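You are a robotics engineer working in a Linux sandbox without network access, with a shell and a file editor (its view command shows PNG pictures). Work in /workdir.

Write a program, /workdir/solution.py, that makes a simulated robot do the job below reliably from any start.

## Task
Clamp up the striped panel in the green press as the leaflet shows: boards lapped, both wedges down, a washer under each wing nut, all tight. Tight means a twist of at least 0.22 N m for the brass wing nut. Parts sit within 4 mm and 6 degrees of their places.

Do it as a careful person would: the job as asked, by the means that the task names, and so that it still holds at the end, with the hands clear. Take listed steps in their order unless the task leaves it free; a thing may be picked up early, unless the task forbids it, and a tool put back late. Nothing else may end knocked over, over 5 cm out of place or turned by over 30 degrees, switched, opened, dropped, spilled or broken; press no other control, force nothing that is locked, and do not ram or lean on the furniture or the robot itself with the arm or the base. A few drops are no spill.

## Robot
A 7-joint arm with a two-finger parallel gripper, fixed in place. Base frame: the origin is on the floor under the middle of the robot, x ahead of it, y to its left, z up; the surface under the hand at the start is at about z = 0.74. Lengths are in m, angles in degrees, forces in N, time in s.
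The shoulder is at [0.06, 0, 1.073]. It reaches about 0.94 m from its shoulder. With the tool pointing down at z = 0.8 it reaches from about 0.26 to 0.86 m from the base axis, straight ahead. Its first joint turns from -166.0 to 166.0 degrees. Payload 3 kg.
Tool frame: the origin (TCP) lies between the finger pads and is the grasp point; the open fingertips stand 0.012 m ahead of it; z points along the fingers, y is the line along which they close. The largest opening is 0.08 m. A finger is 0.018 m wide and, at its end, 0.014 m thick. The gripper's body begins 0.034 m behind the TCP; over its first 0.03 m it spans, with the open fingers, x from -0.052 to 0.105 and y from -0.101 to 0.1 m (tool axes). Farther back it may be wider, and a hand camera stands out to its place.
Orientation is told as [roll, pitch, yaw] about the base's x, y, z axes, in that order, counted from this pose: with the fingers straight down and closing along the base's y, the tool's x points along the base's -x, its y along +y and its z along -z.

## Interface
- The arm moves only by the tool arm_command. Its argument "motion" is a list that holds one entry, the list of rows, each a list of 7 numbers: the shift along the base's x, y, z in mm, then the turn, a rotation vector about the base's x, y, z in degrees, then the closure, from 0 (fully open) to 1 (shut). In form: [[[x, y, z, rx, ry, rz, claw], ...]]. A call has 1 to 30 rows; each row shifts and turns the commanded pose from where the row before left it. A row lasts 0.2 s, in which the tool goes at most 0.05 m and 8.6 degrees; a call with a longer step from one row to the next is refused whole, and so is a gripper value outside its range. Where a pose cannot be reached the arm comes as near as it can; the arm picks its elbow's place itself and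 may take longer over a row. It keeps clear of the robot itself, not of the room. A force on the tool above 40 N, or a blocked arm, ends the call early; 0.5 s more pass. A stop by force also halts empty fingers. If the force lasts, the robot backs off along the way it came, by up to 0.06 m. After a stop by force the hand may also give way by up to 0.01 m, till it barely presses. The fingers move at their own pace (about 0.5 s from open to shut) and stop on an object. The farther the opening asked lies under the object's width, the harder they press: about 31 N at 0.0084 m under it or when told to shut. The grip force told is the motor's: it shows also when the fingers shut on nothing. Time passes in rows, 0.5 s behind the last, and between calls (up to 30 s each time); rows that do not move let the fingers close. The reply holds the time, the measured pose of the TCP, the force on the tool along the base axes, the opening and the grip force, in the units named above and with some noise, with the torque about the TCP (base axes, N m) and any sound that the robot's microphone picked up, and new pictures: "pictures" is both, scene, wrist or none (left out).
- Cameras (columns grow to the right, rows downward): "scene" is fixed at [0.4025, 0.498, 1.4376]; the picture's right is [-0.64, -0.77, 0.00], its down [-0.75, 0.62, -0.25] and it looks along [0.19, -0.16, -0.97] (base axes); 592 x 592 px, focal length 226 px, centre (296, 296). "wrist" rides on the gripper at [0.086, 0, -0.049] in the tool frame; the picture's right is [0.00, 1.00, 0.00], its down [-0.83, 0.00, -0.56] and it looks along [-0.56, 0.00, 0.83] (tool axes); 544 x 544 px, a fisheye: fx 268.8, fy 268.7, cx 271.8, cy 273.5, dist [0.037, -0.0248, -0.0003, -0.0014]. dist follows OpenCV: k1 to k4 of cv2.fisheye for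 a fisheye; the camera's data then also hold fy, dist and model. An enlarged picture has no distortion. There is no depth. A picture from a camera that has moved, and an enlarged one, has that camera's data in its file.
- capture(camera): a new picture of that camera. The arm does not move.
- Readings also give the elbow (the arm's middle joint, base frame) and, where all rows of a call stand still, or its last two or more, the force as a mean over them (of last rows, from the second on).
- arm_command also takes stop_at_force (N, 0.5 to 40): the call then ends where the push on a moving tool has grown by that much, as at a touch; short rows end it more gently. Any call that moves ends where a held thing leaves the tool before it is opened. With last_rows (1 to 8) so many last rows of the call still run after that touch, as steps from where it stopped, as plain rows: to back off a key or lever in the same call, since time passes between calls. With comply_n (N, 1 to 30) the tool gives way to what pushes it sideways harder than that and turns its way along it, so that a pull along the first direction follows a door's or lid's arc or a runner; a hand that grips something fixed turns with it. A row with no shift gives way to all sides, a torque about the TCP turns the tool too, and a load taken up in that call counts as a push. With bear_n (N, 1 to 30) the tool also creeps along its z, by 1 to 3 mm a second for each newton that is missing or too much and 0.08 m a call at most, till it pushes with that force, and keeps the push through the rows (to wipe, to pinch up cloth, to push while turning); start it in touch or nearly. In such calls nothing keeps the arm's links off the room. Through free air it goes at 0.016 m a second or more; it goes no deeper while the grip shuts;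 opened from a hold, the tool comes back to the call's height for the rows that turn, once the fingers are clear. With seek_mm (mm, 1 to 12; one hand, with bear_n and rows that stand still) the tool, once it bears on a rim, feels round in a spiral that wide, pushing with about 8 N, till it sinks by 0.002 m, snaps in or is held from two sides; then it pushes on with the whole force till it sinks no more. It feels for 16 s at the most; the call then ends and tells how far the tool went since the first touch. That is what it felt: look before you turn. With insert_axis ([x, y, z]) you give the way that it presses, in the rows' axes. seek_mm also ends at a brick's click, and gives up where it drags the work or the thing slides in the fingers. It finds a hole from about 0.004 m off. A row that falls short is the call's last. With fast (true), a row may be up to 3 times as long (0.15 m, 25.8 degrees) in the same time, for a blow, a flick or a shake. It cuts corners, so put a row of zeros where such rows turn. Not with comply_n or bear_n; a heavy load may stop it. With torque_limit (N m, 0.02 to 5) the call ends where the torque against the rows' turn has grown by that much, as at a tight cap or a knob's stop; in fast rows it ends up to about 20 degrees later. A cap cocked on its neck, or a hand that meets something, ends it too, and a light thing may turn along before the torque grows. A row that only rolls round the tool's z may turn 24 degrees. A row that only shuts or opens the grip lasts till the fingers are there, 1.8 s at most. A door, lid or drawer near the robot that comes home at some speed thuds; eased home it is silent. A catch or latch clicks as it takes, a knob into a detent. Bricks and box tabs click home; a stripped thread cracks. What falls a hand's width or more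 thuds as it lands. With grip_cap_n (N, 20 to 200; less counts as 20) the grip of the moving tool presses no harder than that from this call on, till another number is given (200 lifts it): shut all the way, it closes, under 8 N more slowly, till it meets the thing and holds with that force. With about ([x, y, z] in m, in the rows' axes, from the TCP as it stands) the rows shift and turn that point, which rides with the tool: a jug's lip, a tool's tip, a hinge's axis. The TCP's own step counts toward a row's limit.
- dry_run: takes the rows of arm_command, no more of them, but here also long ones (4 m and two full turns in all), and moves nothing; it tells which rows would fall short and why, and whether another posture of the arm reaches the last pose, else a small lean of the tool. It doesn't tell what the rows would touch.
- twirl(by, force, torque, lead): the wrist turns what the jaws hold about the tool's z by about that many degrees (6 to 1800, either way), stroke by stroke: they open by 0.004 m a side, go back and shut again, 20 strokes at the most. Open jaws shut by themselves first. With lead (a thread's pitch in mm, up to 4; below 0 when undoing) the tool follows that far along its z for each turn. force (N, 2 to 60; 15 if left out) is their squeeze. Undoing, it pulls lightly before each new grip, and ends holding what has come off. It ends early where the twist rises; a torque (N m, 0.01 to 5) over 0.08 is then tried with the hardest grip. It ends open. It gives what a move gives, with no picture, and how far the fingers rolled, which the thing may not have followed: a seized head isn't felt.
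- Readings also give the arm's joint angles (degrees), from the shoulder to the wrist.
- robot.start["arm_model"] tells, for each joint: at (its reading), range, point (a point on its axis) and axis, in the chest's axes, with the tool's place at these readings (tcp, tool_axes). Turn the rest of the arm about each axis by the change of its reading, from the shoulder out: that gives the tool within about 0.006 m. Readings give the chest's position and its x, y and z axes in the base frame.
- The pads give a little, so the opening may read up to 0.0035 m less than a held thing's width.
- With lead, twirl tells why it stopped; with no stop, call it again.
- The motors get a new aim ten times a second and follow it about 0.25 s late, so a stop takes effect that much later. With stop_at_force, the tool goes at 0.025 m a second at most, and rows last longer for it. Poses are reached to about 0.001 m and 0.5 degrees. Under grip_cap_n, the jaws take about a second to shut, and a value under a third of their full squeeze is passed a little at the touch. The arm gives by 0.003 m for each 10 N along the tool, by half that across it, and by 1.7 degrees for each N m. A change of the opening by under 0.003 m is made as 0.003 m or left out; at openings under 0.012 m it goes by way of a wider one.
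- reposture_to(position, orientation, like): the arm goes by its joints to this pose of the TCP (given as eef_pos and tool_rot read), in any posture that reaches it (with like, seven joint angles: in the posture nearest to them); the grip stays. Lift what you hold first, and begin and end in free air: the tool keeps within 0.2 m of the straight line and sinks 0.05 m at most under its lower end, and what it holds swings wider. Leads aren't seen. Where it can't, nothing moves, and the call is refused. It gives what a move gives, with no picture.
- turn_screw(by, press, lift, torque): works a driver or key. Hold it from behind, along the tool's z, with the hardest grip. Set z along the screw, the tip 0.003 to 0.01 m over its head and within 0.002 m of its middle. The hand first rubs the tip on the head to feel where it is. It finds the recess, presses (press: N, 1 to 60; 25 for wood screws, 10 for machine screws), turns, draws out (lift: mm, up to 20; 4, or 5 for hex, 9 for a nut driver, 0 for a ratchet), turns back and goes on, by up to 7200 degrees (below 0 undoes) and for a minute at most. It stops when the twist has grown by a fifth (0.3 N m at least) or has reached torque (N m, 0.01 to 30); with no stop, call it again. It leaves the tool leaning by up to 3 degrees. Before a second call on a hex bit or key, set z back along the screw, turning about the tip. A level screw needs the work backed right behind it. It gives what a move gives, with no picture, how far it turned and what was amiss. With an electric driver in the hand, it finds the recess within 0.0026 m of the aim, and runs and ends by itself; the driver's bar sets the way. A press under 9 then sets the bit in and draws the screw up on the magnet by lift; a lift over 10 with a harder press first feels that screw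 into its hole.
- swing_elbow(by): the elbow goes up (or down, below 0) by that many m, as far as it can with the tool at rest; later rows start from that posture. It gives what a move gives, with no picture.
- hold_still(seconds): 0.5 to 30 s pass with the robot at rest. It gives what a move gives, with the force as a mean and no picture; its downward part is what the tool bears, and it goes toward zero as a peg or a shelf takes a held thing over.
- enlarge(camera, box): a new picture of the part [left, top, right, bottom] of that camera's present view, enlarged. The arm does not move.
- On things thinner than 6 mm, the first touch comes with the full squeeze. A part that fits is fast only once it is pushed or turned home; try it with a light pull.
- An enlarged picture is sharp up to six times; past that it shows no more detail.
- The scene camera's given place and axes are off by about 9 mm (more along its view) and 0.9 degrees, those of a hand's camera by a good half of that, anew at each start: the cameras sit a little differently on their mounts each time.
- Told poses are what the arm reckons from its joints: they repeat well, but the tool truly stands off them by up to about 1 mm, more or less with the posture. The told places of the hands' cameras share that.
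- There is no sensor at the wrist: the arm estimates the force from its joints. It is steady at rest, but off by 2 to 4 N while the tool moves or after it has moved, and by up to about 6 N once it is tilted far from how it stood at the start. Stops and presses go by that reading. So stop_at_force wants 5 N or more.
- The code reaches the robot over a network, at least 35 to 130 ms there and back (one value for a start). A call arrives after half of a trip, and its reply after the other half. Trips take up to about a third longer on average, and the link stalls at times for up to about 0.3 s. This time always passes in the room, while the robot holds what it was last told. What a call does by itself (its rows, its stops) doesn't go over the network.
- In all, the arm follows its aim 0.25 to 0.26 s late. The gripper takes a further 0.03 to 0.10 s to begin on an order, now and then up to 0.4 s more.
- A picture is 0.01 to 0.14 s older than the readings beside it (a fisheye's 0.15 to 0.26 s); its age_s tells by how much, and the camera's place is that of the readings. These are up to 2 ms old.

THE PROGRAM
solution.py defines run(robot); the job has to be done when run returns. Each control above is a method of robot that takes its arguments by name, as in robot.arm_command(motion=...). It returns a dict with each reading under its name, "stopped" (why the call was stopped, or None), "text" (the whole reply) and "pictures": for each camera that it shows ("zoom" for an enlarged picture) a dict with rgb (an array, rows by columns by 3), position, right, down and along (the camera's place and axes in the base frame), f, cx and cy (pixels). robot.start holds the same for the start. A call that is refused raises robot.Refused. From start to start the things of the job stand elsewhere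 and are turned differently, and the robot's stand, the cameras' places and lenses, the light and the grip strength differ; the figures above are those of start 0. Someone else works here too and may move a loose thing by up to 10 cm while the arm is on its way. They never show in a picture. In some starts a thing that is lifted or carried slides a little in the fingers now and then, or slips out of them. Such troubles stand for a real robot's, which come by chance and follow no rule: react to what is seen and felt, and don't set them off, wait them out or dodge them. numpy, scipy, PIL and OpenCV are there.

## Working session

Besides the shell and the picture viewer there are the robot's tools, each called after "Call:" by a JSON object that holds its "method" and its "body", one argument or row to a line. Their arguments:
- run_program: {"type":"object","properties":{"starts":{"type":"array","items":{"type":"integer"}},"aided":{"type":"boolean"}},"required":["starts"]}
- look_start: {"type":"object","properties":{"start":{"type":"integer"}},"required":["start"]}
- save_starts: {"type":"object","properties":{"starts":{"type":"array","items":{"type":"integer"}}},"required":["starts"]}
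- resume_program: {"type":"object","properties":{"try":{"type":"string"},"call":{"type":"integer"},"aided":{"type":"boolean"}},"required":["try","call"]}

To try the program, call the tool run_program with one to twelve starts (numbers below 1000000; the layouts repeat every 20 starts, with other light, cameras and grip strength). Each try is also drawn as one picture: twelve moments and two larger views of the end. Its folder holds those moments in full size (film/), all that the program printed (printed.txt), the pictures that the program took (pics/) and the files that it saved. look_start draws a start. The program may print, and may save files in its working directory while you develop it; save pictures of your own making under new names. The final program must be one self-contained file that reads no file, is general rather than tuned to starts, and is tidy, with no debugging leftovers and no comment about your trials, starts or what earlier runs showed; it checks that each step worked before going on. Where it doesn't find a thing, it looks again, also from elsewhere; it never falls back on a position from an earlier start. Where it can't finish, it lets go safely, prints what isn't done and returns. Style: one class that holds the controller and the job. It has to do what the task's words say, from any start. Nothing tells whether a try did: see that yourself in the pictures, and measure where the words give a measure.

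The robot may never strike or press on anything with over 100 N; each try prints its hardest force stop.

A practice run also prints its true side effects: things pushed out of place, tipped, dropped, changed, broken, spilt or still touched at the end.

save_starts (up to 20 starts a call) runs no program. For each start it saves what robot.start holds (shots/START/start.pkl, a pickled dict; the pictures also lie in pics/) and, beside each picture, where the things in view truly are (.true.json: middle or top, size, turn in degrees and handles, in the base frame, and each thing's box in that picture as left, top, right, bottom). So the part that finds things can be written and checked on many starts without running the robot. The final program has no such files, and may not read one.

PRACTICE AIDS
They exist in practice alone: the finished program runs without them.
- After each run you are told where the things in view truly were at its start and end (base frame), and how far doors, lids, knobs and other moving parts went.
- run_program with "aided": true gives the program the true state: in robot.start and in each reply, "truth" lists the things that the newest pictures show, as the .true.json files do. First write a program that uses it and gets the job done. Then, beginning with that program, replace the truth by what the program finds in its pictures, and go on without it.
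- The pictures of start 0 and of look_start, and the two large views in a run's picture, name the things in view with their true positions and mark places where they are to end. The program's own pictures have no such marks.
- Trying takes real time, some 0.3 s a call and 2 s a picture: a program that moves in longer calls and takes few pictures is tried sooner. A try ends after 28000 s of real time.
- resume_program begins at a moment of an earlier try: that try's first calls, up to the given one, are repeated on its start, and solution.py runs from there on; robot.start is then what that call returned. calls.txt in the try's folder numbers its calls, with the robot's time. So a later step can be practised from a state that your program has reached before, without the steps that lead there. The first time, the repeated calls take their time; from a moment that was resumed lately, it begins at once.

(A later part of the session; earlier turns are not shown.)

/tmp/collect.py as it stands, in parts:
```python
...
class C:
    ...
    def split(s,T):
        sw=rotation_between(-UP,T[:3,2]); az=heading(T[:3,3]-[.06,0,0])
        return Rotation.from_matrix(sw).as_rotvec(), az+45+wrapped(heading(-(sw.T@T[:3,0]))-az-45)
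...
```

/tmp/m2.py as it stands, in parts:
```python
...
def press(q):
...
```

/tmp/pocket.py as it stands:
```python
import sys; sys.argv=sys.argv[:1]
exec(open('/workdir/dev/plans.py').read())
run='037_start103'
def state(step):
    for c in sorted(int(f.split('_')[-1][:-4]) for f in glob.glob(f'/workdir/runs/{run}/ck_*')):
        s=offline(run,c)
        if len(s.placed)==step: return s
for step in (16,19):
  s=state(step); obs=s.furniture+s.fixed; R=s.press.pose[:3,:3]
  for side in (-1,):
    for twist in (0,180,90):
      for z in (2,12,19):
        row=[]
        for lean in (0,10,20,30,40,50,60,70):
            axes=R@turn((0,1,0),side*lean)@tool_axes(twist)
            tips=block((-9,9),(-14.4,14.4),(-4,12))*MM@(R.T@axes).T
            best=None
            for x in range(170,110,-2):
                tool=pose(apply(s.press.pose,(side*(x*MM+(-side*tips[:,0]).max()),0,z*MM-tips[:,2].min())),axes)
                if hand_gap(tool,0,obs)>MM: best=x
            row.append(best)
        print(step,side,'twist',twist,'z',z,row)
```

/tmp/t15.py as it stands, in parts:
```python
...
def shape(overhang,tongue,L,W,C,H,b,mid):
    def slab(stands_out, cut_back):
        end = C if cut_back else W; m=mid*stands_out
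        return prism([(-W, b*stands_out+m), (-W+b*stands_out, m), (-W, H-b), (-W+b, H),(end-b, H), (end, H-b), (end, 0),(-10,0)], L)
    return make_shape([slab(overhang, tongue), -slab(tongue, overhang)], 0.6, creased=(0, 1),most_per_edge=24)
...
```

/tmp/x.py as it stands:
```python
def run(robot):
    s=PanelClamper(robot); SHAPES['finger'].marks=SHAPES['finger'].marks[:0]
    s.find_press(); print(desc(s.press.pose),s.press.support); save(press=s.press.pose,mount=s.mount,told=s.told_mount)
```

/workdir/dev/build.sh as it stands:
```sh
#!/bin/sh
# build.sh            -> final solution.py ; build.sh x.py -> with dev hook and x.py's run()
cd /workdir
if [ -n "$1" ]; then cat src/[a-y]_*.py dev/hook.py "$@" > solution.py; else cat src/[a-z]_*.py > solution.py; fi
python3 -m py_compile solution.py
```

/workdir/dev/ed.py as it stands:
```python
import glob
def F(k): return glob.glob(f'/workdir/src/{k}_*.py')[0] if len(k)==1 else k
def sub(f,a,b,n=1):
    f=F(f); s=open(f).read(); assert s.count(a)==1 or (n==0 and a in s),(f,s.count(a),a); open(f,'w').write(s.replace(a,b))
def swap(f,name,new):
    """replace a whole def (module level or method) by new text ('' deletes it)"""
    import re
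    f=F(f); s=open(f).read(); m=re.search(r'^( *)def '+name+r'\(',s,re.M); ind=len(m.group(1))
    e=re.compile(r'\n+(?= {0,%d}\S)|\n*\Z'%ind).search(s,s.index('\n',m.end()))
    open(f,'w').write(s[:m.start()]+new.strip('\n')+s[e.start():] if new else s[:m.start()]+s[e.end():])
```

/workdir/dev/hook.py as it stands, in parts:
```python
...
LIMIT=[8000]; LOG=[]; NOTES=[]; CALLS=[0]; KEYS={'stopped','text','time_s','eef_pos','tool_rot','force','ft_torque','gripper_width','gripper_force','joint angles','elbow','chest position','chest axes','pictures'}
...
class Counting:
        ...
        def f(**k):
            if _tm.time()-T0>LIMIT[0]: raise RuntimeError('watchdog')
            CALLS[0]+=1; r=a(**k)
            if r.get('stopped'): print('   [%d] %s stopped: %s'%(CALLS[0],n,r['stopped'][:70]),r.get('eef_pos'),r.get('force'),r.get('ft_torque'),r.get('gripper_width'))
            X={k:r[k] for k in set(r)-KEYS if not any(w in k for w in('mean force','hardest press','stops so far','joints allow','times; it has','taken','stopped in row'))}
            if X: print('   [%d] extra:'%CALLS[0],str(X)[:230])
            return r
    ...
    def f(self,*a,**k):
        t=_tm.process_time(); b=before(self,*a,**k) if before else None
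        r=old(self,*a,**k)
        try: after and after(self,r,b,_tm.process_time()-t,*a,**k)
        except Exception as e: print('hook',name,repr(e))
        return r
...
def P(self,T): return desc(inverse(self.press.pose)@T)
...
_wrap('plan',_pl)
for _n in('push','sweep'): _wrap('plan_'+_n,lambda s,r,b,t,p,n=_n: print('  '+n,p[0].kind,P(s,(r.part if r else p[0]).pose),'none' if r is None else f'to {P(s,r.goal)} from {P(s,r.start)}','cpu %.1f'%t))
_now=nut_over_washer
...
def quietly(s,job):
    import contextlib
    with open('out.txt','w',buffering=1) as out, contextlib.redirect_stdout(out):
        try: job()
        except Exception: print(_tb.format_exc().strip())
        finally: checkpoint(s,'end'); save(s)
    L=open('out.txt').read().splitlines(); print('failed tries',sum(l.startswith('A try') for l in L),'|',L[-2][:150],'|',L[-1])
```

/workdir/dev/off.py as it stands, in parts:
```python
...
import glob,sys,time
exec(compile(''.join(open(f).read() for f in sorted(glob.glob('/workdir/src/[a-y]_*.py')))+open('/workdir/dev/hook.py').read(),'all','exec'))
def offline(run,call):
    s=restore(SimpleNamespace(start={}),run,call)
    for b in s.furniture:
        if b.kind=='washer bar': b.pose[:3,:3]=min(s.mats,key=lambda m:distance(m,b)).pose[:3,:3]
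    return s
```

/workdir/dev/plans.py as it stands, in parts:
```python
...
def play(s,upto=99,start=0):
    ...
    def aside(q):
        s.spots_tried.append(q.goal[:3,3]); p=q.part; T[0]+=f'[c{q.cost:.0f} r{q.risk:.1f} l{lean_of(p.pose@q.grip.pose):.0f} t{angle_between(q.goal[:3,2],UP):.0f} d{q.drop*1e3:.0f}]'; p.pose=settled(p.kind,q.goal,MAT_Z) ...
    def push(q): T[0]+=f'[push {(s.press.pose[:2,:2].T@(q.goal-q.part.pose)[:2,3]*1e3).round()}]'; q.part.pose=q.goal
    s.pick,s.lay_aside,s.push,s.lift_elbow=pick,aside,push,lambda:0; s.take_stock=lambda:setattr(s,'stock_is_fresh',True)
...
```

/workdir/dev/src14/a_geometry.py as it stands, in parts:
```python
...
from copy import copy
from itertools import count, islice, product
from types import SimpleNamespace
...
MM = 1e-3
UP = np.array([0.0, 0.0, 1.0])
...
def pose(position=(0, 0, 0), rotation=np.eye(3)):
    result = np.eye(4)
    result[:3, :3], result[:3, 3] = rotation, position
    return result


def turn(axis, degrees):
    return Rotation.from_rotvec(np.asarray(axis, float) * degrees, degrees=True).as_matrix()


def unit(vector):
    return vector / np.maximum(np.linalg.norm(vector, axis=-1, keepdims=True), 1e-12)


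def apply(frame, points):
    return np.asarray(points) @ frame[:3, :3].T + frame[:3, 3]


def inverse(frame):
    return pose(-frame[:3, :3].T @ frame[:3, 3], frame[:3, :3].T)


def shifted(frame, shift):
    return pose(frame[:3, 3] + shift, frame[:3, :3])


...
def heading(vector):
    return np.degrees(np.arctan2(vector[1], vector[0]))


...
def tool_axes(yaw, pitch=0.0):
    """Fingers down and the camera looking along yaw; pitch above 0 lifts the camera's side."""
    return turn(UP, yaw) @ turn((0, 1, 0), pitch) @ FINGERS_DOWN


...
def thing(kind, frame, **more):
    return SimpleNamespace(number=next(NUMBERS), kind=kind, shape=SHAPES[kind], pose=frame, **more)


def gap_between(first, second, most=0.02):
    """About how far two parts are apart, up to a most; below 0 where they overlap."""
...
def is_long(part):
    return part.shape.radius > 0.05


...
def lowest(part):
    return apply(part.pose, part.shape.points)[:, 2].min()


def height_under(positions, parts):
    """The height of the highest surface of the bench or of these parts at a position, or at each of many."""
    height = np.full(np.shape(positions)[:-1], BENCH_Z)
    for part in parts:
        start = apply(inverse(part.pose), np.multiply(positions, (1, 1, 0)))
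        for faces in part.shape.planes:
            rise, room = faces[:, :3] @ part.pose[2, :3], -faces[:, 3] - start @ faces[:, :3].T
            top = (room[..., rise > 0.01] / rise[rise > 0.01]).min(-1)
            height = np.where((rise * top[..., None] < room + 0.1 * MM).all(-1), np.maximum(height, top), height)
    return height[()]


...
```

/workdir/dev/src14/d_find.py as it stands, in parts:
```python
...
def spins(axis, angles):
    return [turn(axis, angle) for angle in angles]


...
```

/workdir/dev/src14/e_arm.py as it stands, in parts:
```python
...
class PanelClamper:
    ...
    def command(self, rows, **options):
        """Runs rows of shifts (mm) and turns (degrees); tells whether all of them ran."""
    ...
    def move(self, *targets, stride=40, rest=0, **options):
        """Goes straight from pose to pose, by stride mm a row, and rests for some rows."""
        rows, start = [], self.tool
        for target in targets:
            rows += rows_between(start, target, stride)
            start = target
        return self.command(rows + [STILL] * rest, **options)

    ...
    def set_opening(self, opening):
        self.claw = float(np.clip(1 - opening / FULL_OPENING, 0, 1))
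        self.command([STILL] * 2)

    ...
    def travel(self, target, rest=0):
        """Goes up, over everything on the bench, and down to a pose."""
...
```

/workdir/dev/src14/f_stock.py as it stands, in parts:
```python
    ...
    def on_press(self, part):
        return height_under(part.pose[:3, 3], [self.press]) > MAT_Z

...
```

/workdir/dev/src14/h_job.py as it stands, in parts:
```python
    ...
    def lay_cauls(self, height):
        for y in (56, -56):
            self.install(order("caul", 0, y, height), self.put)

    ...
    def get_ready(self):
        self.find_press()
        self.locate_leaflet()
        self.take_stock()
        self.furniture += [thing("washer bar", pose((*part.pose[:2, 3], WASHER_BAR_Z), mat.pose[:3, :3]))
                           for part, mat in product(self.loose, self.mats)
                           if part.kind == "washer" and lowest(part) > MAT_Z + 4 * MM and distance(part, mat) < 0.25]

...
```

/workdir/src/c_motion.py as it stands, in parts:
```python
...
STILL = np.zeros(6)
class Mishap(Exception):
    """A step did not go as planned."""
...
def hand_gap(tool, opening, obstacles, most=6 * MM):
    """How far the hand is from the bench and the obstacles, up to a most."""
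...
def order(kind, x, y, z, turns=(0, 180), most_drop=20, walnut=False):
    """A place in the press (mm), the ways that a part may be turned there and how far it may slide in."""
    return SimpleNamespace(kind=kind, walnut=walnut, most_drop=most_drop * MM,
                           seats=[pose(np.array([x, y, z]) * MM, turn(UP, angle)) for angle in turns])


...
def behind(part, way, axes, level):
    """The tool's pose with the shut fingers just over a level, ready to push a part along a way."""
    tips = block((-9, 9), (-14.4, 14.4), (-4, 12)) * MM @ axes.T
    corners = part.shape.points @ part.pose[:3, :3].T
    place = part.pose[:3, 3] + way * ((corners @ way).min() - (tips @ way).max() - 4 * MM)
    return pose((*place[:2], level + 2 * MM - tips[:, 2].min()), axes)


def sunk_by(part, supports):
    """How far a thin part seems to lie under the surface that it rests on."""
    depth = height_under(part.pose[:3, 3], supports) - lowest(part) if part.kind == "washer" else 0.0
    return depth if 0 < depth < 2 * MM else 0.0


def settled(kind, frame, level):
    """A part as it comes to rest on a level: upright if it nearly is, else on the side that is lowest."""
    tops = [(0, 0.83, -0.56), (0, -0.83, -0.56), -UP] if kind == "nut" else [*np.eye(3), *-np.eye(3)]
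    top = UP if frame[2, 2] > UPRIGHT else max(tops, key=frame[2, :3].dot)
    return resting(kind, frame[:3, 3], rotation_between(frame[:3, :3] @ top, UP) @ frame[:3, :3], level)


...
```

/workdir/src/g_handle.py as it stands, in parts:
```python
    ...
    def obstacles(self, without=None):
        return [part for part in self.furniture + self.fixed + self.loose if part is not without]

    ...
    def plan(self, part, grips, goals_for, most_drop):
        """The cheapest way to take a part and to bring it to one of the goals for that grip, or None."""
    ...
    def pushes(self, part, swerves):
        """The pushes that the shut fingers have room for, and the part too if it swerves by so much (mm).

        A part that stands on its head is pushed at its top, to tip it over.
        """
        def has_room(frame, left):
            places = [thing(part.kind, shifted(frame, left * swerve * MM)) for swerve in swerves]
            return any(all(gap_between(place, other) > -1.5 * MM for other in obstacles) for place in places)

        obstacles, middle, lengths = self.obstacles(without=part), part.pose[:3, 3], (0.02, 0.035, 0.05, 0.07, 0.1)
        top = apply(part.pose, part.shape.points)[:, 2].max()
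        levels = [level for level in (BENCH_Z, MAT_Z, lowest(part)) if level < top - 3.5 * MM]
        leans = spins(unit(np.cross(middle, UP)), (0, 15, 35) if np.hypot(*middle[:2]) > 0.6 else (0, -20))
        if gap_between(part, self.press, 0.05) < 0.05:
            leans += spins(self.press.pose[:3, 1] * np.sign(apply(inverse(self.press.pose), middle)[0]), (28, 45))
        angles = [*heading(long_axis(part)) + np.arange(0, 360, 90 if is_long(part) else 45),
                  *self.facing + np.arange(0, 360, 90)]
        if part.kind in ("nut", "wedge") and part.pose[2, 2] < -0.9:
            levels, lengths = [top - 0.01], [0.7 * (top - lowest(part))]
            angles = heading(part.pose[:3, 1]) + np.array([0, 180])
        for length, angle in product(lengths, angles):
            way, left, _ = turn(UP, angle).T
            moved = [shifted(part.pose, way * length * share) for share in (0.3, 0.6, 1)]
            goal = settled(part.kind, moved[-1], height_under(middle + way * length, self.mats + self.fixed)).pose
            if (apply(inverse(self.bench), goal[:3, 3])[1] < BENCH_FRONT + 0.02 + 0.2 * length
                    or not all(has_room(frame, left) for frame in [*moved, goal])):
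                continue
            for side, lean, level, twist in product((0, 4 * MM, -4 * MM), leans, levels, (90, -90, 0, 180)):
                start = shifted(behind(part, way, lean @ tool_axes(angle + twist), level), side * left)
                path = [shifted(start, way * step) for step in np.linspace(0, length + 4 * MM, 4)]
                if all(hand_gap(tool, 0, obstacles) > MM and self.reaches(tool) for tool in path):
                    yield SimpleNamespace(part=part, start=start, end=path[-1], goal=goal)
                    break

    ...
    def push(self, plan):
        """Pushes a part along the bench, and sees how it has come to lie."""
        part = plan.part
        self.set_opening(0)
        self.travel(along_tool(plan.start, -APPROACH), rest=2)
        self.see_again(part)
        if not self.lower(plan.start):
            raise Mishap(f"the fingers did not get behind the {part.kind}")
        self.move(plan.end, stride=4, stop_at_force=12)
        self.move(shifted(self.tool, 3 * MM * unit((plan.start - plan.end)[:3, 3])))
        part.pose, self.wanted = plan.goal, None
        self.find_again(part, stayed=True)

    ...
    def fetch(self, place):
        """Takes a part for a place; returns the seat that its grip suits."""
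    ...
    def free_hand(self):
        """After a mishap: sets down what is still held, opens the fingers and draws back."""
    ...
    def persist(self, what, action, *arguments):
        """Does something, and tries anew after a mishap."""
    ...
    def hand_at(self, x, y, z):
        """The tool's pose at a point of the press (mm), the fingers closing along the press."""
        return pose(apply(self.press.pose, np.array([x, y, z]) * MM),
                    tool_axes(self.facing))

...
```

```bash
cd /workdir && cat > /tmp/e.py <<'EOF'
exec(open('/workdir/dev/ed.py').read())
sub('a','''def height_under(''','''def highest(part):
    return apply(part.pose, part.shape.points)[:, 2].max()


def height_under(''')
sub('c','''def sunk_by(''','''def rakes(part, way):
    """Poses in which the shut fingers lean over a small part, ready to draw it along a way."""
    for depth, side, yaw, pitch in product((14, 9, 5), (0, 7, -7, 13, -13), (0, 15, -15), (35, 48, 59)):
        axes = tool_axes(heading(way) + yaw, pitch)
        level = max(highest(part) - depth * MM, lowest(part) + 1.5 * MM)
        tip = (*part.pose[:2, 3], level) + np.cross(UP, way) * side * MM
        met = False
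        for back in range(-12, 27, 2):
            tool = pose(tip - (axes @ (-9, 0, 12) + way * back) * MM, axes)
            if met and hand_gap(tool, 0, [part]) > 1.2 * MM:
                yield tool
                break
            met = met or hand_gap(shifted(tool, 2 * MM * UP), 0, [part]) <= 0


def sunk_by(''')
sub('g','''        top = apply(part.pose, part.shape.points)[:, 2].max()
''','''        top, outward = highest(part), self.press.pose[:3, 0] * np.sign(apply(inverse(self.press.pose), middle)[0])
''')
sub('g','''spins(self.press.pose[:3, 1] * np.sign(apply(inverse(self.press.pose), middle)[0]), (28, 45))''','''spins(np.cross(UP, outward), (28, 45))''')
sub('g','''            for side, lean, level, twist in product((0, 4 * MM, -4 * MM), leans, levels, (90, -90, 0, 180)):
                start = shifted(behind(part, way, lean @ tool_axes(angle + twist), level), side * left)
''','''            starts = (shifted(behind(part, way, lean @ tool_axes(angle + twist), level), side * left * MM)
                      for side, lean, level, twist in product((0, 4, -4), leans, levels, (90, -90, 0, 180)))
            if way @ outward > 0.99 and self.on_press(part) and not is_long(part):
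                starts = chain(starts, rakes(part, way))
            for start in starts:
''')
EOF
python3 /tmp/e.py && grep -n "^from itertools" src/a*.py && sed -i 's/^from itertools import count/from itertools import chain, count/' src/a*.py && grep -n "^from itertools" src/a*.py
cat > /tmp/pk3.py <<'EOF'
import sys; A=sys.argv[1:]; sys.argv=sys.argv[:1]
exec(open('/workdir/dev/plans.py').read())
from multiprocessing import Pool
def load(kind,i):
    run,step,k,T=_pk.load(open(f'/tmp/lie_{kind}_{i}.pkl','rb'))
    for c in sorted(int(f.split('_')[-1][:-4]) for f in glob.glob(f'/workdir/runs/{run}/ck_*')):
        s=offline(run,c)
        if len(s.placed)==step: break
    s.loose=[p for p in s.loose if p.kind!=k]+[thing(k,T,walnut=False)]
    return s,s.loose[-1],step
def one(i):
    s,p,step=load(A[0],i); d=P(s,p.pose); t=time.process_time(); r=play(s,step+1,step); print(i,d,r,'%.0f'%(time.process_time()-t),flush=True)
if __name__=='__main__' and A[1:]:
    with Pool(2) as pool: pool.map(one,list(map(int,A[1:])),1)
EOF
cp /tmp/pk3.py dev/pocket.py; timeout 560 python3 dev/pocket.py nut 2 3 5 7 8 10 11 12 14 15 2>&1 | cut -c1-200
```

```text
10:from itertools import count, islice, product
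10:from itertools import chain, count, islice, product
3 [-128.7     2.96    9.68] [  -0.    30.  -148.8] n[c12 r2.4 l59 t8 d6] 13
2 [-138.92  -19.07    5.65] [  0.    0.  124.5] n[push [-35.   0.]][c10 r0.8 l25 t0 d0] 17
5 [132.25  31.11  10.51] [   0.  -40. -160.] n:THERE IS NO WA 14
7 [142.73  21.5   11.02] [120.    5.   77.5] n[push [35. -0.]][c26 r3.3 l28 t40 d4] 17
8 [-140.05  -31.86    7.33] [ -5.  -10.  -39.1] n[push [-70.  -7.]] 14
10 [133.12 -31.25   9.17] [  -5.   -25.  -141.9] n:THERE IS NO WA 20
11 [-127.37   16.13    5.63] [  0.    0.  -71.2] n:THERE IS NO WA 15
14 [145.1   24.87   9.54] [ 90.    5.  -85.6] n:THERE IS NO WA 16
15 [134.8  -28.24   9.64] [ 90.   -5.  148.7] n:THERE IS NO WA 14
12 [-140.52   17.65    9.64] [  90.   -5. -167.] n[push [-50.  -0.]][c57 r1.7 l35 t124 d0][c25 r3.9 l52 t36 d0] 34
```

```bash
cd /workdir && cat > /tmp/pk4.py <<'EOF'
import sys; B=sys.argv[1:]; sys.argv=sys.argv[:1]+B[:1]
exec(open('/workdir/dev/pocket.py').read())
for i in B[1:]:
    s,p,_=load(B[0],int(i)); way=s.press.pose[:3,0]*np.sign(apply(inverse(s.press.pose),p.pose[:3,3])[0]); obs=s.obstacles(without=p)
    print(i,P(s,p.pose),'top %.0f'%((highest(p)-s.press.pose[2,3])*1e3),[P(s,q.pose)[-8:] for q in s.placed if q.kind=='nut'])
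    g=SimpleNamespace(width=0); R=list(rakes(p,way)); print('  rakes',len(R),collections.Counter(why(s,p,g,t,0) for t in R))
    for L in (.02,.035,.05,.07,.1):
        goal=settled(p.kind,shifted(p.pose,way*L),height_under(p.pose[:3,3]+way*L,s.mats+s.fixed))
        print('  ',L,P(s,goal.pose),[o.kind for o in obs if gap_between(goal,o)<-.0015],collections.Counter(why(s,p,g,shifted(t,way*L),0) for t in R if why(s,p,g,t,0)=='ok'))
EOF
python3 /tmp/pk4.py nut 5 11 14 15 2>&1 | cut -c1-200
```

```text
5 [132.25  31.11  10.51] [   0.  -40. -160.] top 34 ['.  61.5]', '.  60.7]', '.  90.9]']
  rakes 113 Counter({'finger/press': 93, 'finger/wedge': 18, 'finger/caul': 2})
   0.02 [152.25  31.1    5.5 ] [   0.1    0.  -160. ] [] Counter()
   0.035 [167.27  31.08 -13.91] [   0.1    0.  -160. ] ['press'] Counter()
   0.05 [182.27  31.08 -13.9 ] [   0.1    0.  -160. ] [] Counter()
   0.07 [202.26  31.09  -5.88] [   0.1    0.  -160. ] [] Counter()
   0.1 [232.26  31.09  -5.86] [   0.1    0.  -160. ] [] Counter()
11 [-127.37   16.13    5.63] [  0.    0.  -71.2] top 22 ['  120.5]', ' -108.7]', '. -103.]']
  rakes 113 Counter({'finger/press': 113})
   0.02 [-147.37   16.13    5.5 ] [ -0.   -0.1 -71.2] [] Counter()
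   0.035 [-162.36   16.11  -13.9 ] [ -0.   -0.1 -71.2] ['press'] Counter()
   0.05 [-177.36   16.11  -13.9 ] [ -0.   -0.1 -71.2] [] Counter()
   0.07 [-197.36   16.11  -13.9 ] [ -0.   -0.1 -71.2] [] Counter()
   0.1 [-227.36   16.12   -5.91] [ -0.   -0.1 -71.2] [] Counter()
14 [145.1   24.87   9.54] [ 90.    5.  -85.6] top 19 ['  166.7]', '  141.9]', ' 0. 93.]']
  rakes 101 Counter({'finger/press': 97, 'body/nut': 3, 'finger/caul': 1})
   0.02 [165.11  24.87  -8.31] [124.  -0. -84.] ['press'] Counter()
   0.035 [180.11  24.87  -8.3 ] [124.  -0. -84.] [] Counter()
   0.05 [195.11  24.87  -8.29] [124.  -0. -84.] ['mat'] Counter()
   0.07 [215.1   24.87  -0.28] [124.  -0. -84.] [] Counter()
   0.1 [245.1   24.87  -0.26] [124.  -0. -84.] [] Counter()
15 [134.8  -28.24   9.64] [ 90.   -5.  148.7] top 19 ['.  61.5]', '.  60.7]', '.  90.9]']
  rakes 112 Counter({'finger/press': 112})
   0.02 [154.8  -28.23  10.99] [124.    0.1 147.2] [] Counter()
   0.035 [169.82 -28.25  -8.36] [124.    0.1 147.2] [] Counter()
   0.05 [184.82 -28.25  -8.35] [124.    0.1 147.2] ['mat'] Counter()
   0.07 [204.81 -28.25  -0.33] [124.    0.1 147.2] [] Counter()
   0.1 [234.81 -28.25  -0.31] [124.    0.1 147.2] [] Counter()
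```

```bash
cd /workdir && cat > /tmp/e.py <<'EOF'
exec(open('/workdir/dev/ed.py').read())
swap('c','rakes','''
def rakes(part, way):
    """Poses in which the shut fingers lean over a small part, ready to draw it along a way."""
    for depth, side, yaw, pitch in product((12, 6, 3), (0, 7, -7, 14, -14), (0, 12, -12, 24, -24), (35, 48, 59)):
        axes = tool_axes(heading(way) + yaw, pitch)
        level = max(highest(part) - depth * MM, lowest(part) + 1.5 * MM)
        tip = (*part.pose[:2, 3], level) + np.cross(UP, way) * side * MM
        met = False
        for back in np.arange(-12, 27, 1.5):
            tool = pose(tip - (axes @ (-9, 0, 12) + way * back) * MM, axes)
            if met and hand_gap(tool, 0, [part]) > 0.8 * MM:
                yield tool
                break
            met = met or hand_gap(shifted(tool, 1.5 * MM * UP), 0, [part]) <= 0
''')
EOF
python3 /tmp/e.py; timeout 200 python3 dev/pocket.py nut 5 10 11 14 15 2>&1 | cut -c1-200; ONP=115 timeout 180 python3 dev/lies.py washer 14 2>&1 | cut -c1-200;  ONP=60 timeout 180 python3 dev/lies.py wedge 10 2>&1 | cut -c1-200
```

```text
5 [132.25  31.11  10.51] [   0.  -40. -160.] n:THERE IS NO WA 20
10 [133.12 -31.25   9.17] [  -5.   -25.  -141.9] n:THERE IS NO WA 31
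11 [-127.37   16.13    5.63] [  0.    0.  -71.2] n:THERE IS NO WA 19
14 [145.1   24.87   9.54] [ 90.    5.  -85.6] n[push [35.  0.]][c69 r2.1 l41 t124 d0][c24 r3.9 l52 t34 d0] 17
15 [134.8  -28.24   9.64] [ 90.   -5.  148.7] n:THERE IS NO WA 18
2 (0, 0) [-138.91  -19.07    2.16] [  0.    0.  124.5] w[push [ -4. -20.]]:THERE IS NO WA 24.245125305000002
6 (0, 0) [128.11  85.79   2.06] [   0.     0.  -117.2] w:THERE IS NO WA 13.505776344000001
7 (0, 0) [142.74  21.5    2.13] [ 0.   0.  77.5] w[push [ 8. 34.]][c7 r3.7 l35 t0 d0]1r2.2 23.159810176999997
8 (0, 0) [135.68  18.35   2.07] [  0.    0.  -31.9] w:THERE IS NO WA 10.060379755
10 (0, 0) [143.89 -28.47   2.11] [  0.    0.  -88.8] w:THERE IS NO WA 17.932952778000008
12 (0, 0) [-140.51   17.65    2.14] [   0.    0. -167.] w[push [-8. 34.]][c13 r3.5 l59 t2 d6]2r2.2 24.76342758300001
Counter({(1, 0, False): 8, (0, 0, True): 3, (1, 1, False): 2, (0, 1, True): 1}) 24.76342758300001
3 (-5, 0) [140.25  15.    12.48] [  0.   85.  -81.6] w[push [35.  0.]][c64 r1.9 l30 t90 d0][c7 r1.2 l35 t0 d0] 8.840215140000002
Counter({(2, 0, False): 5, (1, 0, False): 4, (2, 1, False): 1}) 15.912204880999997
```

```bash
cd /workdir && cat > /tmp/e.py <<'EOF'
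exec(open('/workdir/dev/ed.py').read())
swap('c','rakes','''
def above(part, way):
    """Poses with the shut, leaning fingers just over a small part, ready to draw it along a way."""
    for ahead, side, yaw, pitch in product((-3, 5), (0, 6, -6, 12, -12), (0, 12, -12, 24, -24), (20, 35, 48, 59)):
        axes = tool_axes(heading(way) + yaw, pitch)
        offset = turn(UP, heading(way)) @ (ahead, side, 2) - axes @ (-9, 0, 12)
        tools = [pose((*part.pose[:2, 3], highest(part) - depth * MM) + offset * MM, axes) for depth in range(16)]
        yield from islice((tool for tool in tools if hand_gap(shifted(tool, -1.5 * MM * UP), 0, [part]) <= 0), 1)
''')
sub('g','''            starts = (shifted(behind(part, way, lean @ tool_axes(angle + twist), level), side * left * MM)
''','''            starts = ((shifted(behind(part, way, lean @ tool_axes(angle + twist), level), side * left * MM), False)
''')
sub('g','''chain(starts, rakes(part, way))
            for start in starts:''','''chain(starts, ((start, True) for start in above(part, way)))
            for start, on_top in starts:''')
sub('g','''yield SimpleNamespace(part=part, start=start, end=path[-1], goal=goal)''','''yield SimpleNamespace(part=part, start=start, end=path[-1], goal=goal, on_top=on_top)''')
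sub('g','''        A part that stands on its head is pushed at its top, to tip it over.
''','''        A part that stands on its head is pushed at its top, to tip it over. A small one on the press may be
        drawn outward with the fingers on top of it.
''')
sub('g','''        self.move(plan.end, stride=4, stop_at_force=12)
        self.move(shifted(self.tool, 3 * MM * unit((plan.start - plan.end)[:3, 3])))
''','''        way = (plan.end - plan.start)[:3, 3]
        if plan.on_top:
            self.move(shifted(self.tool, -5 * MM * UP), stride=1.25, stop_at_force=6)
            self.command([(0, 0, -1.2, 0, 0, 0), STILL])
        self.move(shifted(self.tool, way), stride=4, stop_at_force=12)
        self.move(shifted(self.tool, 8 * MM * UP if plan.on_top else -3 * MM * unit(way)))
''')
sub('/workdir/dev/hook.py',"from {P(s,r.start)}'","from {P(s,r.start)} top {r.on_top}'")
sub('/workdir/dev/plans.py',"T[0]+=f'[push ","T[0]+=f'[push{\"T\"*q.on_top} ")
sub('/workdir/dev/plans.py',"T[0]+=f'[c{q.cost:.0f} ","T[0]+=f'[c{q.cost:.0f}{\"R\"*q.grip.rough} ")
EOF
python3 /tmp/e.py; timeout 250 python3 dev/pocket.py nut 2 5 7 8 10 11 12 14 15 2>&1 | cut -c1-200; timeout 250 python3 dev/pocket.py washer 2 6 7 8 10 12 2>&1 | cut -c1-200
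```

```text
5 [132.25  31.11  10.51] [   0.  -40. -160.] n[pushT [70.  0.]] 9
2 [-138.92  -19.07    5.65] [  0.    0.  124.5] n[pushT [-35.   0.]][c10 r0.8 l25 t0 d0] 13
7 [142.73  21.5   11.02] [120.    5.   77.5] n[pushT [35. -0.]][c26 r3.3 l28 t40 d4] 14
8 [-140.05  -31.86    7.33] [ -5.  -10.  -39.1] n[pushT [-70.  -7.]] 12
10 [133.12 -31.25   9.17] [  -5.   -25.  -141.9] n[pushT [ 99. -12.]] 17
11 [-127.37   16.13    5.63] [  0.    0.  -71.2] n[pushT [-20.  -0.]][c7 r1.6 l48 t0 d0] 17
12 [-140.52   17.65    9.64] [  90.   -5. -167.] n[pushT [-100.   -0.]][c65 r3.2 l41 t124 d2][c28 r2.4 l25 t42 d6] 13
14 [145.1   24.87   9.54] [ 90.    5.  -85.6] n[pushT [35.  3.]][c70 r2.2 l41 t124 d0][c24 r3.9 l52 t34 d0] 12
15 [134.8  -28.24   9.64] [ 90.   -5.  148.7] n[pushT [100.   0.]][c24 r2.9 l34 t34 d4] 20
2 [-138.91  -19.07    2.16] [  0.    0.  124.5] w[pushT [-35.   0.]][c10 r3.0 l25 t0 d2]2r2.2 5
6 [128.11  85.79   2.06] [   0.     0.  -117.2] w[pushT [20. -0.]][c8 r2.4 l15 t0 d2]2r2.2 7
7 [142.74  21.5    2.13] [ 0.   0.  77.5] w[pushT [35.  0.]][c9 r3.0 l25 t0 d2]1r2.2 5
8 [135.68  18.35   2.07] [  0.    0.  -31.9] w[pushT [35. -0.]][c9 r3.2 l25 t0 d2]1r2.2 4
10 [143.89 -28.47   2.11] [  0.    0.  -88.8] w[pushT [35.  1.]][c9 r3.0 l25 t0 d2]2r2.2 5
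12 [-140.51   17.65    2.14] [   0.    0. -167.] w[pushT [-35.   0.]][c10 r3.0 l25 t0 d2]2r2.2 5
```

```bash
cd /workdir && cat > dev/pock.py <<'EOF'
def run(robot):
    s=PanelClamper(Counting(robot)); LIMIT[0]=1350
    def job():
        s.get_ready(); s.lay_cauls(8.3)
        g=np.random.default_rng(int(abs(s.press.pose[0,3])*1e6))
        for kind,z in (('washer',18.4),('nut',63.1))*2:
            first=[True]
            def attempt():
                s.fetch(order(kind,132,56,z,range(0,360,15),40))
                if first:
                    first.pop(); x,y=g.choice([-1,1])*g.uniform(134,140),g.choice([-1,1])*g.uniform(16,24); print('DROP at',x,y)
                    s.travel(s.hand_at(x,y,42),rest=2); s.set_opening(s.opening+.008); s.move(shifted(s.tool,.03*UP)); s.set_opening(0); raise Mishap('test drop')
                s.free_hand(); print('RETRIEVED',kind)
            s.persist(kind,attempt)
    quietly(s,job)
EOF
sh dev/build.sh dev/pock.py
```

```text
(no output)
```

Call:
{"method": "run_program", "body": {
  "starts": [143,167,175,178]
}}

```text
start 143: the program ran to its end; ended at 452 s after 302 calls; force stops 0; side effects: none; picture: runs/054_start143/film.png
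truly, at the start (base frame, m): walnut edge board middle [0.525, 0.332, 0.755], turned -87.0 degrees; pale lapped board middle [0.505, 0.557, 0.754], turned 97.0 degrees; walnut lapped board middle [0.286, 0.435, 0.755], turned 15.0 degrees; pale lapped board middle [0.521, 0.396, 0.755], turned -87.0 degrees; walnut lapped board middle [0.517, 0.46, 0.755], turned -87.0 degrees; pale edge board middle [0.389, 0.456, 0.755], turned 3.0 degrees; beech wedge middle [0.397, 0.329, 0.774], turned -87.0 degrees; beech wedge middle [0.358, 0.316, 0.774], turned 115.0 degrees; oak caul middle [0.5, -0.11, 0.756], turned 4.0 degrees; thick washer middle [0.534, -0.314, 0.758], turned -86.0 degrees; oak caul middle [0.503, -0.158, 0.756], turned 4.0 degrees; thick washer middle [0.574, -0.311, 0.758], turned -86.0 degrees; oak caul middle [0.507, -0.205, 0.756], turned 4.0 degrees; thick washer middle [0.613, -0.308, 0.758], turned -86.0 degrees; oak caul middle [0.51, -0.253, 0.756], turned 4.0 degrees; thick washer middle [0.653, -0.305, 0.758], turned -86.0 degrees
truly, at the end (base frame, m): walnut edge board middle [0.525, 0.332, 0.755], turned -87.0 degrees; pale lapped board middle [0.505, 0.557, 0.754], turned 97.0 degrees; walnut lapped board middle [0.286, 0.435, 0.755], turned 15.0 degrees; pale lapped board middle [0.521, 0.396, 0.755], turned -87.0 degrees; walnut lapped board middle [0.517, 0.46, 0.755], turned -87.0 degrees; pale edge board middle [0.389, 0.456, 0.755], turned 3.0 degrees; beech wedge middle [0.397, 0.329, 0.774], turned -87.0 degrees; beech wedge middle [0.358, 0.316, 0.774], turned 115.0 degrees; oak caul middle [0.422, 0.11, 0.768], turned 96.0 degrees; thick washer middle [0.48, 0.256, 0.762], turned -79.0 degrees; oak caul middle [0.503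, -0.158, 0.756], turned 4.0 degrees; oak caul middle [0.507, -0.205, 0.756], turned 4.0 degrees; oak caul middle [0.533, 0.122, 0.768], turned 96.0 degrees; panel press middle [0.477, 0.116, 0.781], turned -84.0 degrees; lapped parts board middle [0.443, 0.424, 0.744], turned -87.0 degrees; clamped panel leaflet middle [0.789, 0.117, 0.873], turned -83.0 degrees
failed tries 4 | <run_path>.Mishap: every try with the washer failed | == call 302 t=452 cpu=66 real=689 end

start 167: the program ran to its end; ended at 846 s after 501 calls; force stops 0; side effects: none; picture: runs/054_start167/film.png
truly, at the start (base frame, m): walnut edge board middle [0.422, 0.49, 0.755], turned -77.0 degrees; pale lapped board middle [0.38, 0.678, 0.755], turned -77.0 degrees; walnut lapped board middle [0.16, 0.624, 0.755], turned -140.0 degrees; pale lapped board middle [0.408, 0.553, 0.755], turned -77.0 degrees; walnut lapped board middle [0.394, 0.615, 0.755], turned -77.0 degrees; pale edge board middle [0.268, 0.591, 0.755], turned 13.0 degrees; beech wedge middle [0.273, 0.475, 0.774], turned -117.0 degrees; beech wedge middle [0.31, 0.413, 0.762], turned -77.0 degrees; oak caul middle [0.441, 0.056, 0.756], turned 15.0 degrees; thick washer middle [0.513, -0.138, 0.758], turned -75.0 degrees; oak caul middle [0.454, 0.009, 0.756], turned 15.0 degrees; thick washer middle [0.551, -0.128, 0.758], turned -75.0 degrees; oak caul middle [0.466, -0.037, 0.756], turned 15.0 degrees; thick washer middle [0.589, -0.118, 0.758], turned -75.0 degrees; oak caul middle [0.478, -0.083, 0.756], turned 15.0 degrees; thick washer middle [0.628, -0.108, 0.758], turned -75.0 degrees
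truly, at the end (base frame, m): walnut edge board middle [0.422, 0.49, 0.755], turned -77.0 degrees; pale lapped board middle [0.38, 0.678, 0.755], turned -77.0 degrees; walnut lapped board middle [0.16, 0.624, 0.755], turned -140.0 degrees; pale lapped board middle [0.408, 0.553, 0.755], turned -77.0 degrees; walnut lapped board middle [0.394, 0.615, 0.755], turned -77.0 degrees; pale edge board middle [0.268, 0.591, 0.755], turned 13.0 degrees; beech wedge middle [0.273, 0.476, 0.774], turned -117.0 degrees; beech wedge middle [0.215, 0.513, 0.774], turned 13.0 degrees; oak caul middle [0.441, 0.056, 0.756], turned 15.0 degrees; oak caul middle [0.454, 0.009, 0.756], turned 15.0 degrees; thick washer middle [0.351, 0.41, 0.751], turned 11.0 degrees; oak caul middle [0.462, 0.264, 0.768], turned 103.0 degrees; oak caul middle [0.352, 0.24, 0.768], turned 103.0 degrees; thick washer middle [0.359, 0.384, 0.762], turned -100.0 degrees; panel press middle [0.407, 0.252, 0.781], turned -77.0 degrees; clamped panel leaflet middle [0.689, 0.355, 0.873], turned -79.0 degrees
failed tries 8 | <run_path>.Mishap: every try with the washer failed | == call 501 t=846 cpu=142 real=1309 end

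start 175: the program ran to its end; ended at 798 s after 495 calls; force stops 0; side effects: none; picture: runs/054_start175/film.png
truly, at the start (base frame, m): walnut edge board middle [0.175, 0.647, 0.755], turned -52.0 degrees; pale lapped board middle [0.057, 0.798, 0.755], turned -52.0 degrees; walnut lapped board middle [-0.111, 0.67, 0.755], turned -146.0 degrees; pale lapped board middle [0.136, 0.697, 0.755], turned -52.0 degrees; walnut lapped board middle [0.096, 0.748, 0.755], turned -52.0 degrees; pale edge board middle [-0.007, 0.672, 0.755], turned 38.0 degrees; beech wedge middle [-0.003, 0.523, 0.774], turned 80.0 degrees; beech wedge middle [0.076, 0.492, 0.752], turned -53.0 degrees; oak caul middle [0.412, 0.273, 0.756], turned 37.0 degrees; thick washer middle [0.553, 0.121, 0.758], turned -53.0 degrees; oak caul middle [0.441, 0.235, 0.756], turned 37.0 degrees; thick washer middle [0.584, 0.145, 0.758], turned -53.0 degrees; oak caul middle [0.47, 0.196, 0.756], turned 37.0 degrees; thick washer middle [0.616, 0.168, 0.758], turned -53.0 degrees; oak caul middle [0.499, 0.158, 0.756], turned 37.0 degrees; thick washer middle [0.647, 0.192, 0.758], turned -53.0 degrees
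truly, at the end (base frame, m): walnut edge board middle [0.175, 0.647, 0.755], turned -52.0 degrees; pale lapped board middle [0.057, 0.798, 0.755], turned -52.0 degrees; walnut lapped board middle [-0.111, 0.67, 0.755], turned -146.0 degrees; pale lapped board middle [0.136, 0.697, 0.755], turned -52.0 degrees; walnut lapped board middle [0.096, 0.748, 0.755], turned -52.0 degrees; pale edge board middle [-0.007, 0.672, 0.755], turned 38.0 degrees; beech wedge middle [-0.003, 0.523, 0.774], turned 80.0 degrees; beech wedge middle [0.076, 0.492, 0.752], turned -53.0 degrees; oak caul middle [0.412, 0.273, 0.756], turned 37.0 degrees; thick washer middle [0.197, 0.586, 0.742], turned -30.0 degrees; oak caul middle [0.441, 0.235, 0.756], turned 37.0 degrees; thick washer middle [0.464, 0.155, 0.75], turned -30.0 degrees; oak caul middle [0.328, 0.476, 0.768], turned 127.0 degrees; thick washer middle [0.525, 0.2, 0.75], turned -30.0 degrees; oak caul middle [0.239, 0.408, 0.768], turned 128.0 degrees; thick washer middle [0.39, 0.297, 0.742], turned -6.0 degrees
failed tries 4 | == call 495 t=798 cpu=110 real=1216 nut | == call 495 t=798 cpu=110 real=1216 end

start 178: the program ran to its end; ended at 895 s after 456 calls; force stops 0; side effects: none; picture: runs/054_start178/film.png
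truly, at the start (base frame, m): walnut edge board middle [0.25, 0.633, 0.755], turned -45.0 degrees; pale lapped board middle [0.115, 0.769, 0.755], turned -45.0 degrees; walnut lapped board middle [-0.044, 0.652, 0.755], turned 58.0 degrees; pale lapped board middle [0.205, 0.678, 0.755], turned -45.0 degrees; walnut lapped board middle [0.16, 0.724, 0.755], turned -45.0 degrees; pale edge board middle [0.066, 0.637, 0.755], turned 45.0 degrees; beech wedge middle [0.07, 0.45, 0.766], turned 124.0 degrees; beech wedge middle [0.04, 0.507, 0.774], turned 97.0 degrees; oak caul middle [0.443, 0.262, 0.748], turned 28.0 degrees; thick washer middle [0.612, 0.073, 0.758], turned -57.0 degrees; oak caul middle [0.509, 0.194, 0.756], turned 33.0 degrees; thick washer middle [0.645, 0.095, 0.758], turned -57.0 degrees; oak caul middle [0.535, 0.154, 0.756], turned 33.0 degrees; thick washer middle [0.678, 0.117, 0.758], turned -57.0 degrees; oak caul middle [0.561, 0.114, 0.756], turned 33.0 degrees; thick washer middle [0.711, 0.139, 0.758], turned -57.0 degrees
truly, at the end (base frame, m): walnut edge board middle [0.25, 0.633, 0.755], turned -45.0 degrees; pale lapped board middle [0.115, 0.769, 0.755], turned -45.0 degrees; walnut lapped board middle [-0.044, 0.652, 0.755], turned 58.0 degrees; pale lapped board middle [0.205, 0.678, 0.755], turned -45.0 degrees; walnut lapped board middle [0.16, 0.724, 0.755], turned -45.0 degrees; pale edge board middle [0.066, 0.637, 0.755], turned 45.0 degrees; beech wedge middle [0.07, 0.45, 0.766], turned 124.0 degrees; beech wedge middle [0.04, 0.507, 0.774], turned 97.0 degrees; oak caul middle [0.443, 0.262, 0.748], turned 28.0 degrees; thick washer middle [0.461, 0.302, 0.751], turned -139.0 degrees; oak caul middle [0.382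, 0.451, 0.768], turned 130.0 degrees; thick washer middle [0.518, 0.181, 0.75], turned -80.0 degrees; oak caul middle [0.295, 0.378, 0.768], turned 130.0 degrees; thick washer middle [0.678, 0.117, 0.758], turned -57.0 degrees; oak caul middle [0.562, 0.114, 0.756], turned 33.0 degrees; thick washer middle [0.711, 0.139, 0.758], turned -57.0 degrees
failed tries 2 | RuntimeError: watchdog | == call 456 t=895 cpu=221 real=1352 end
```

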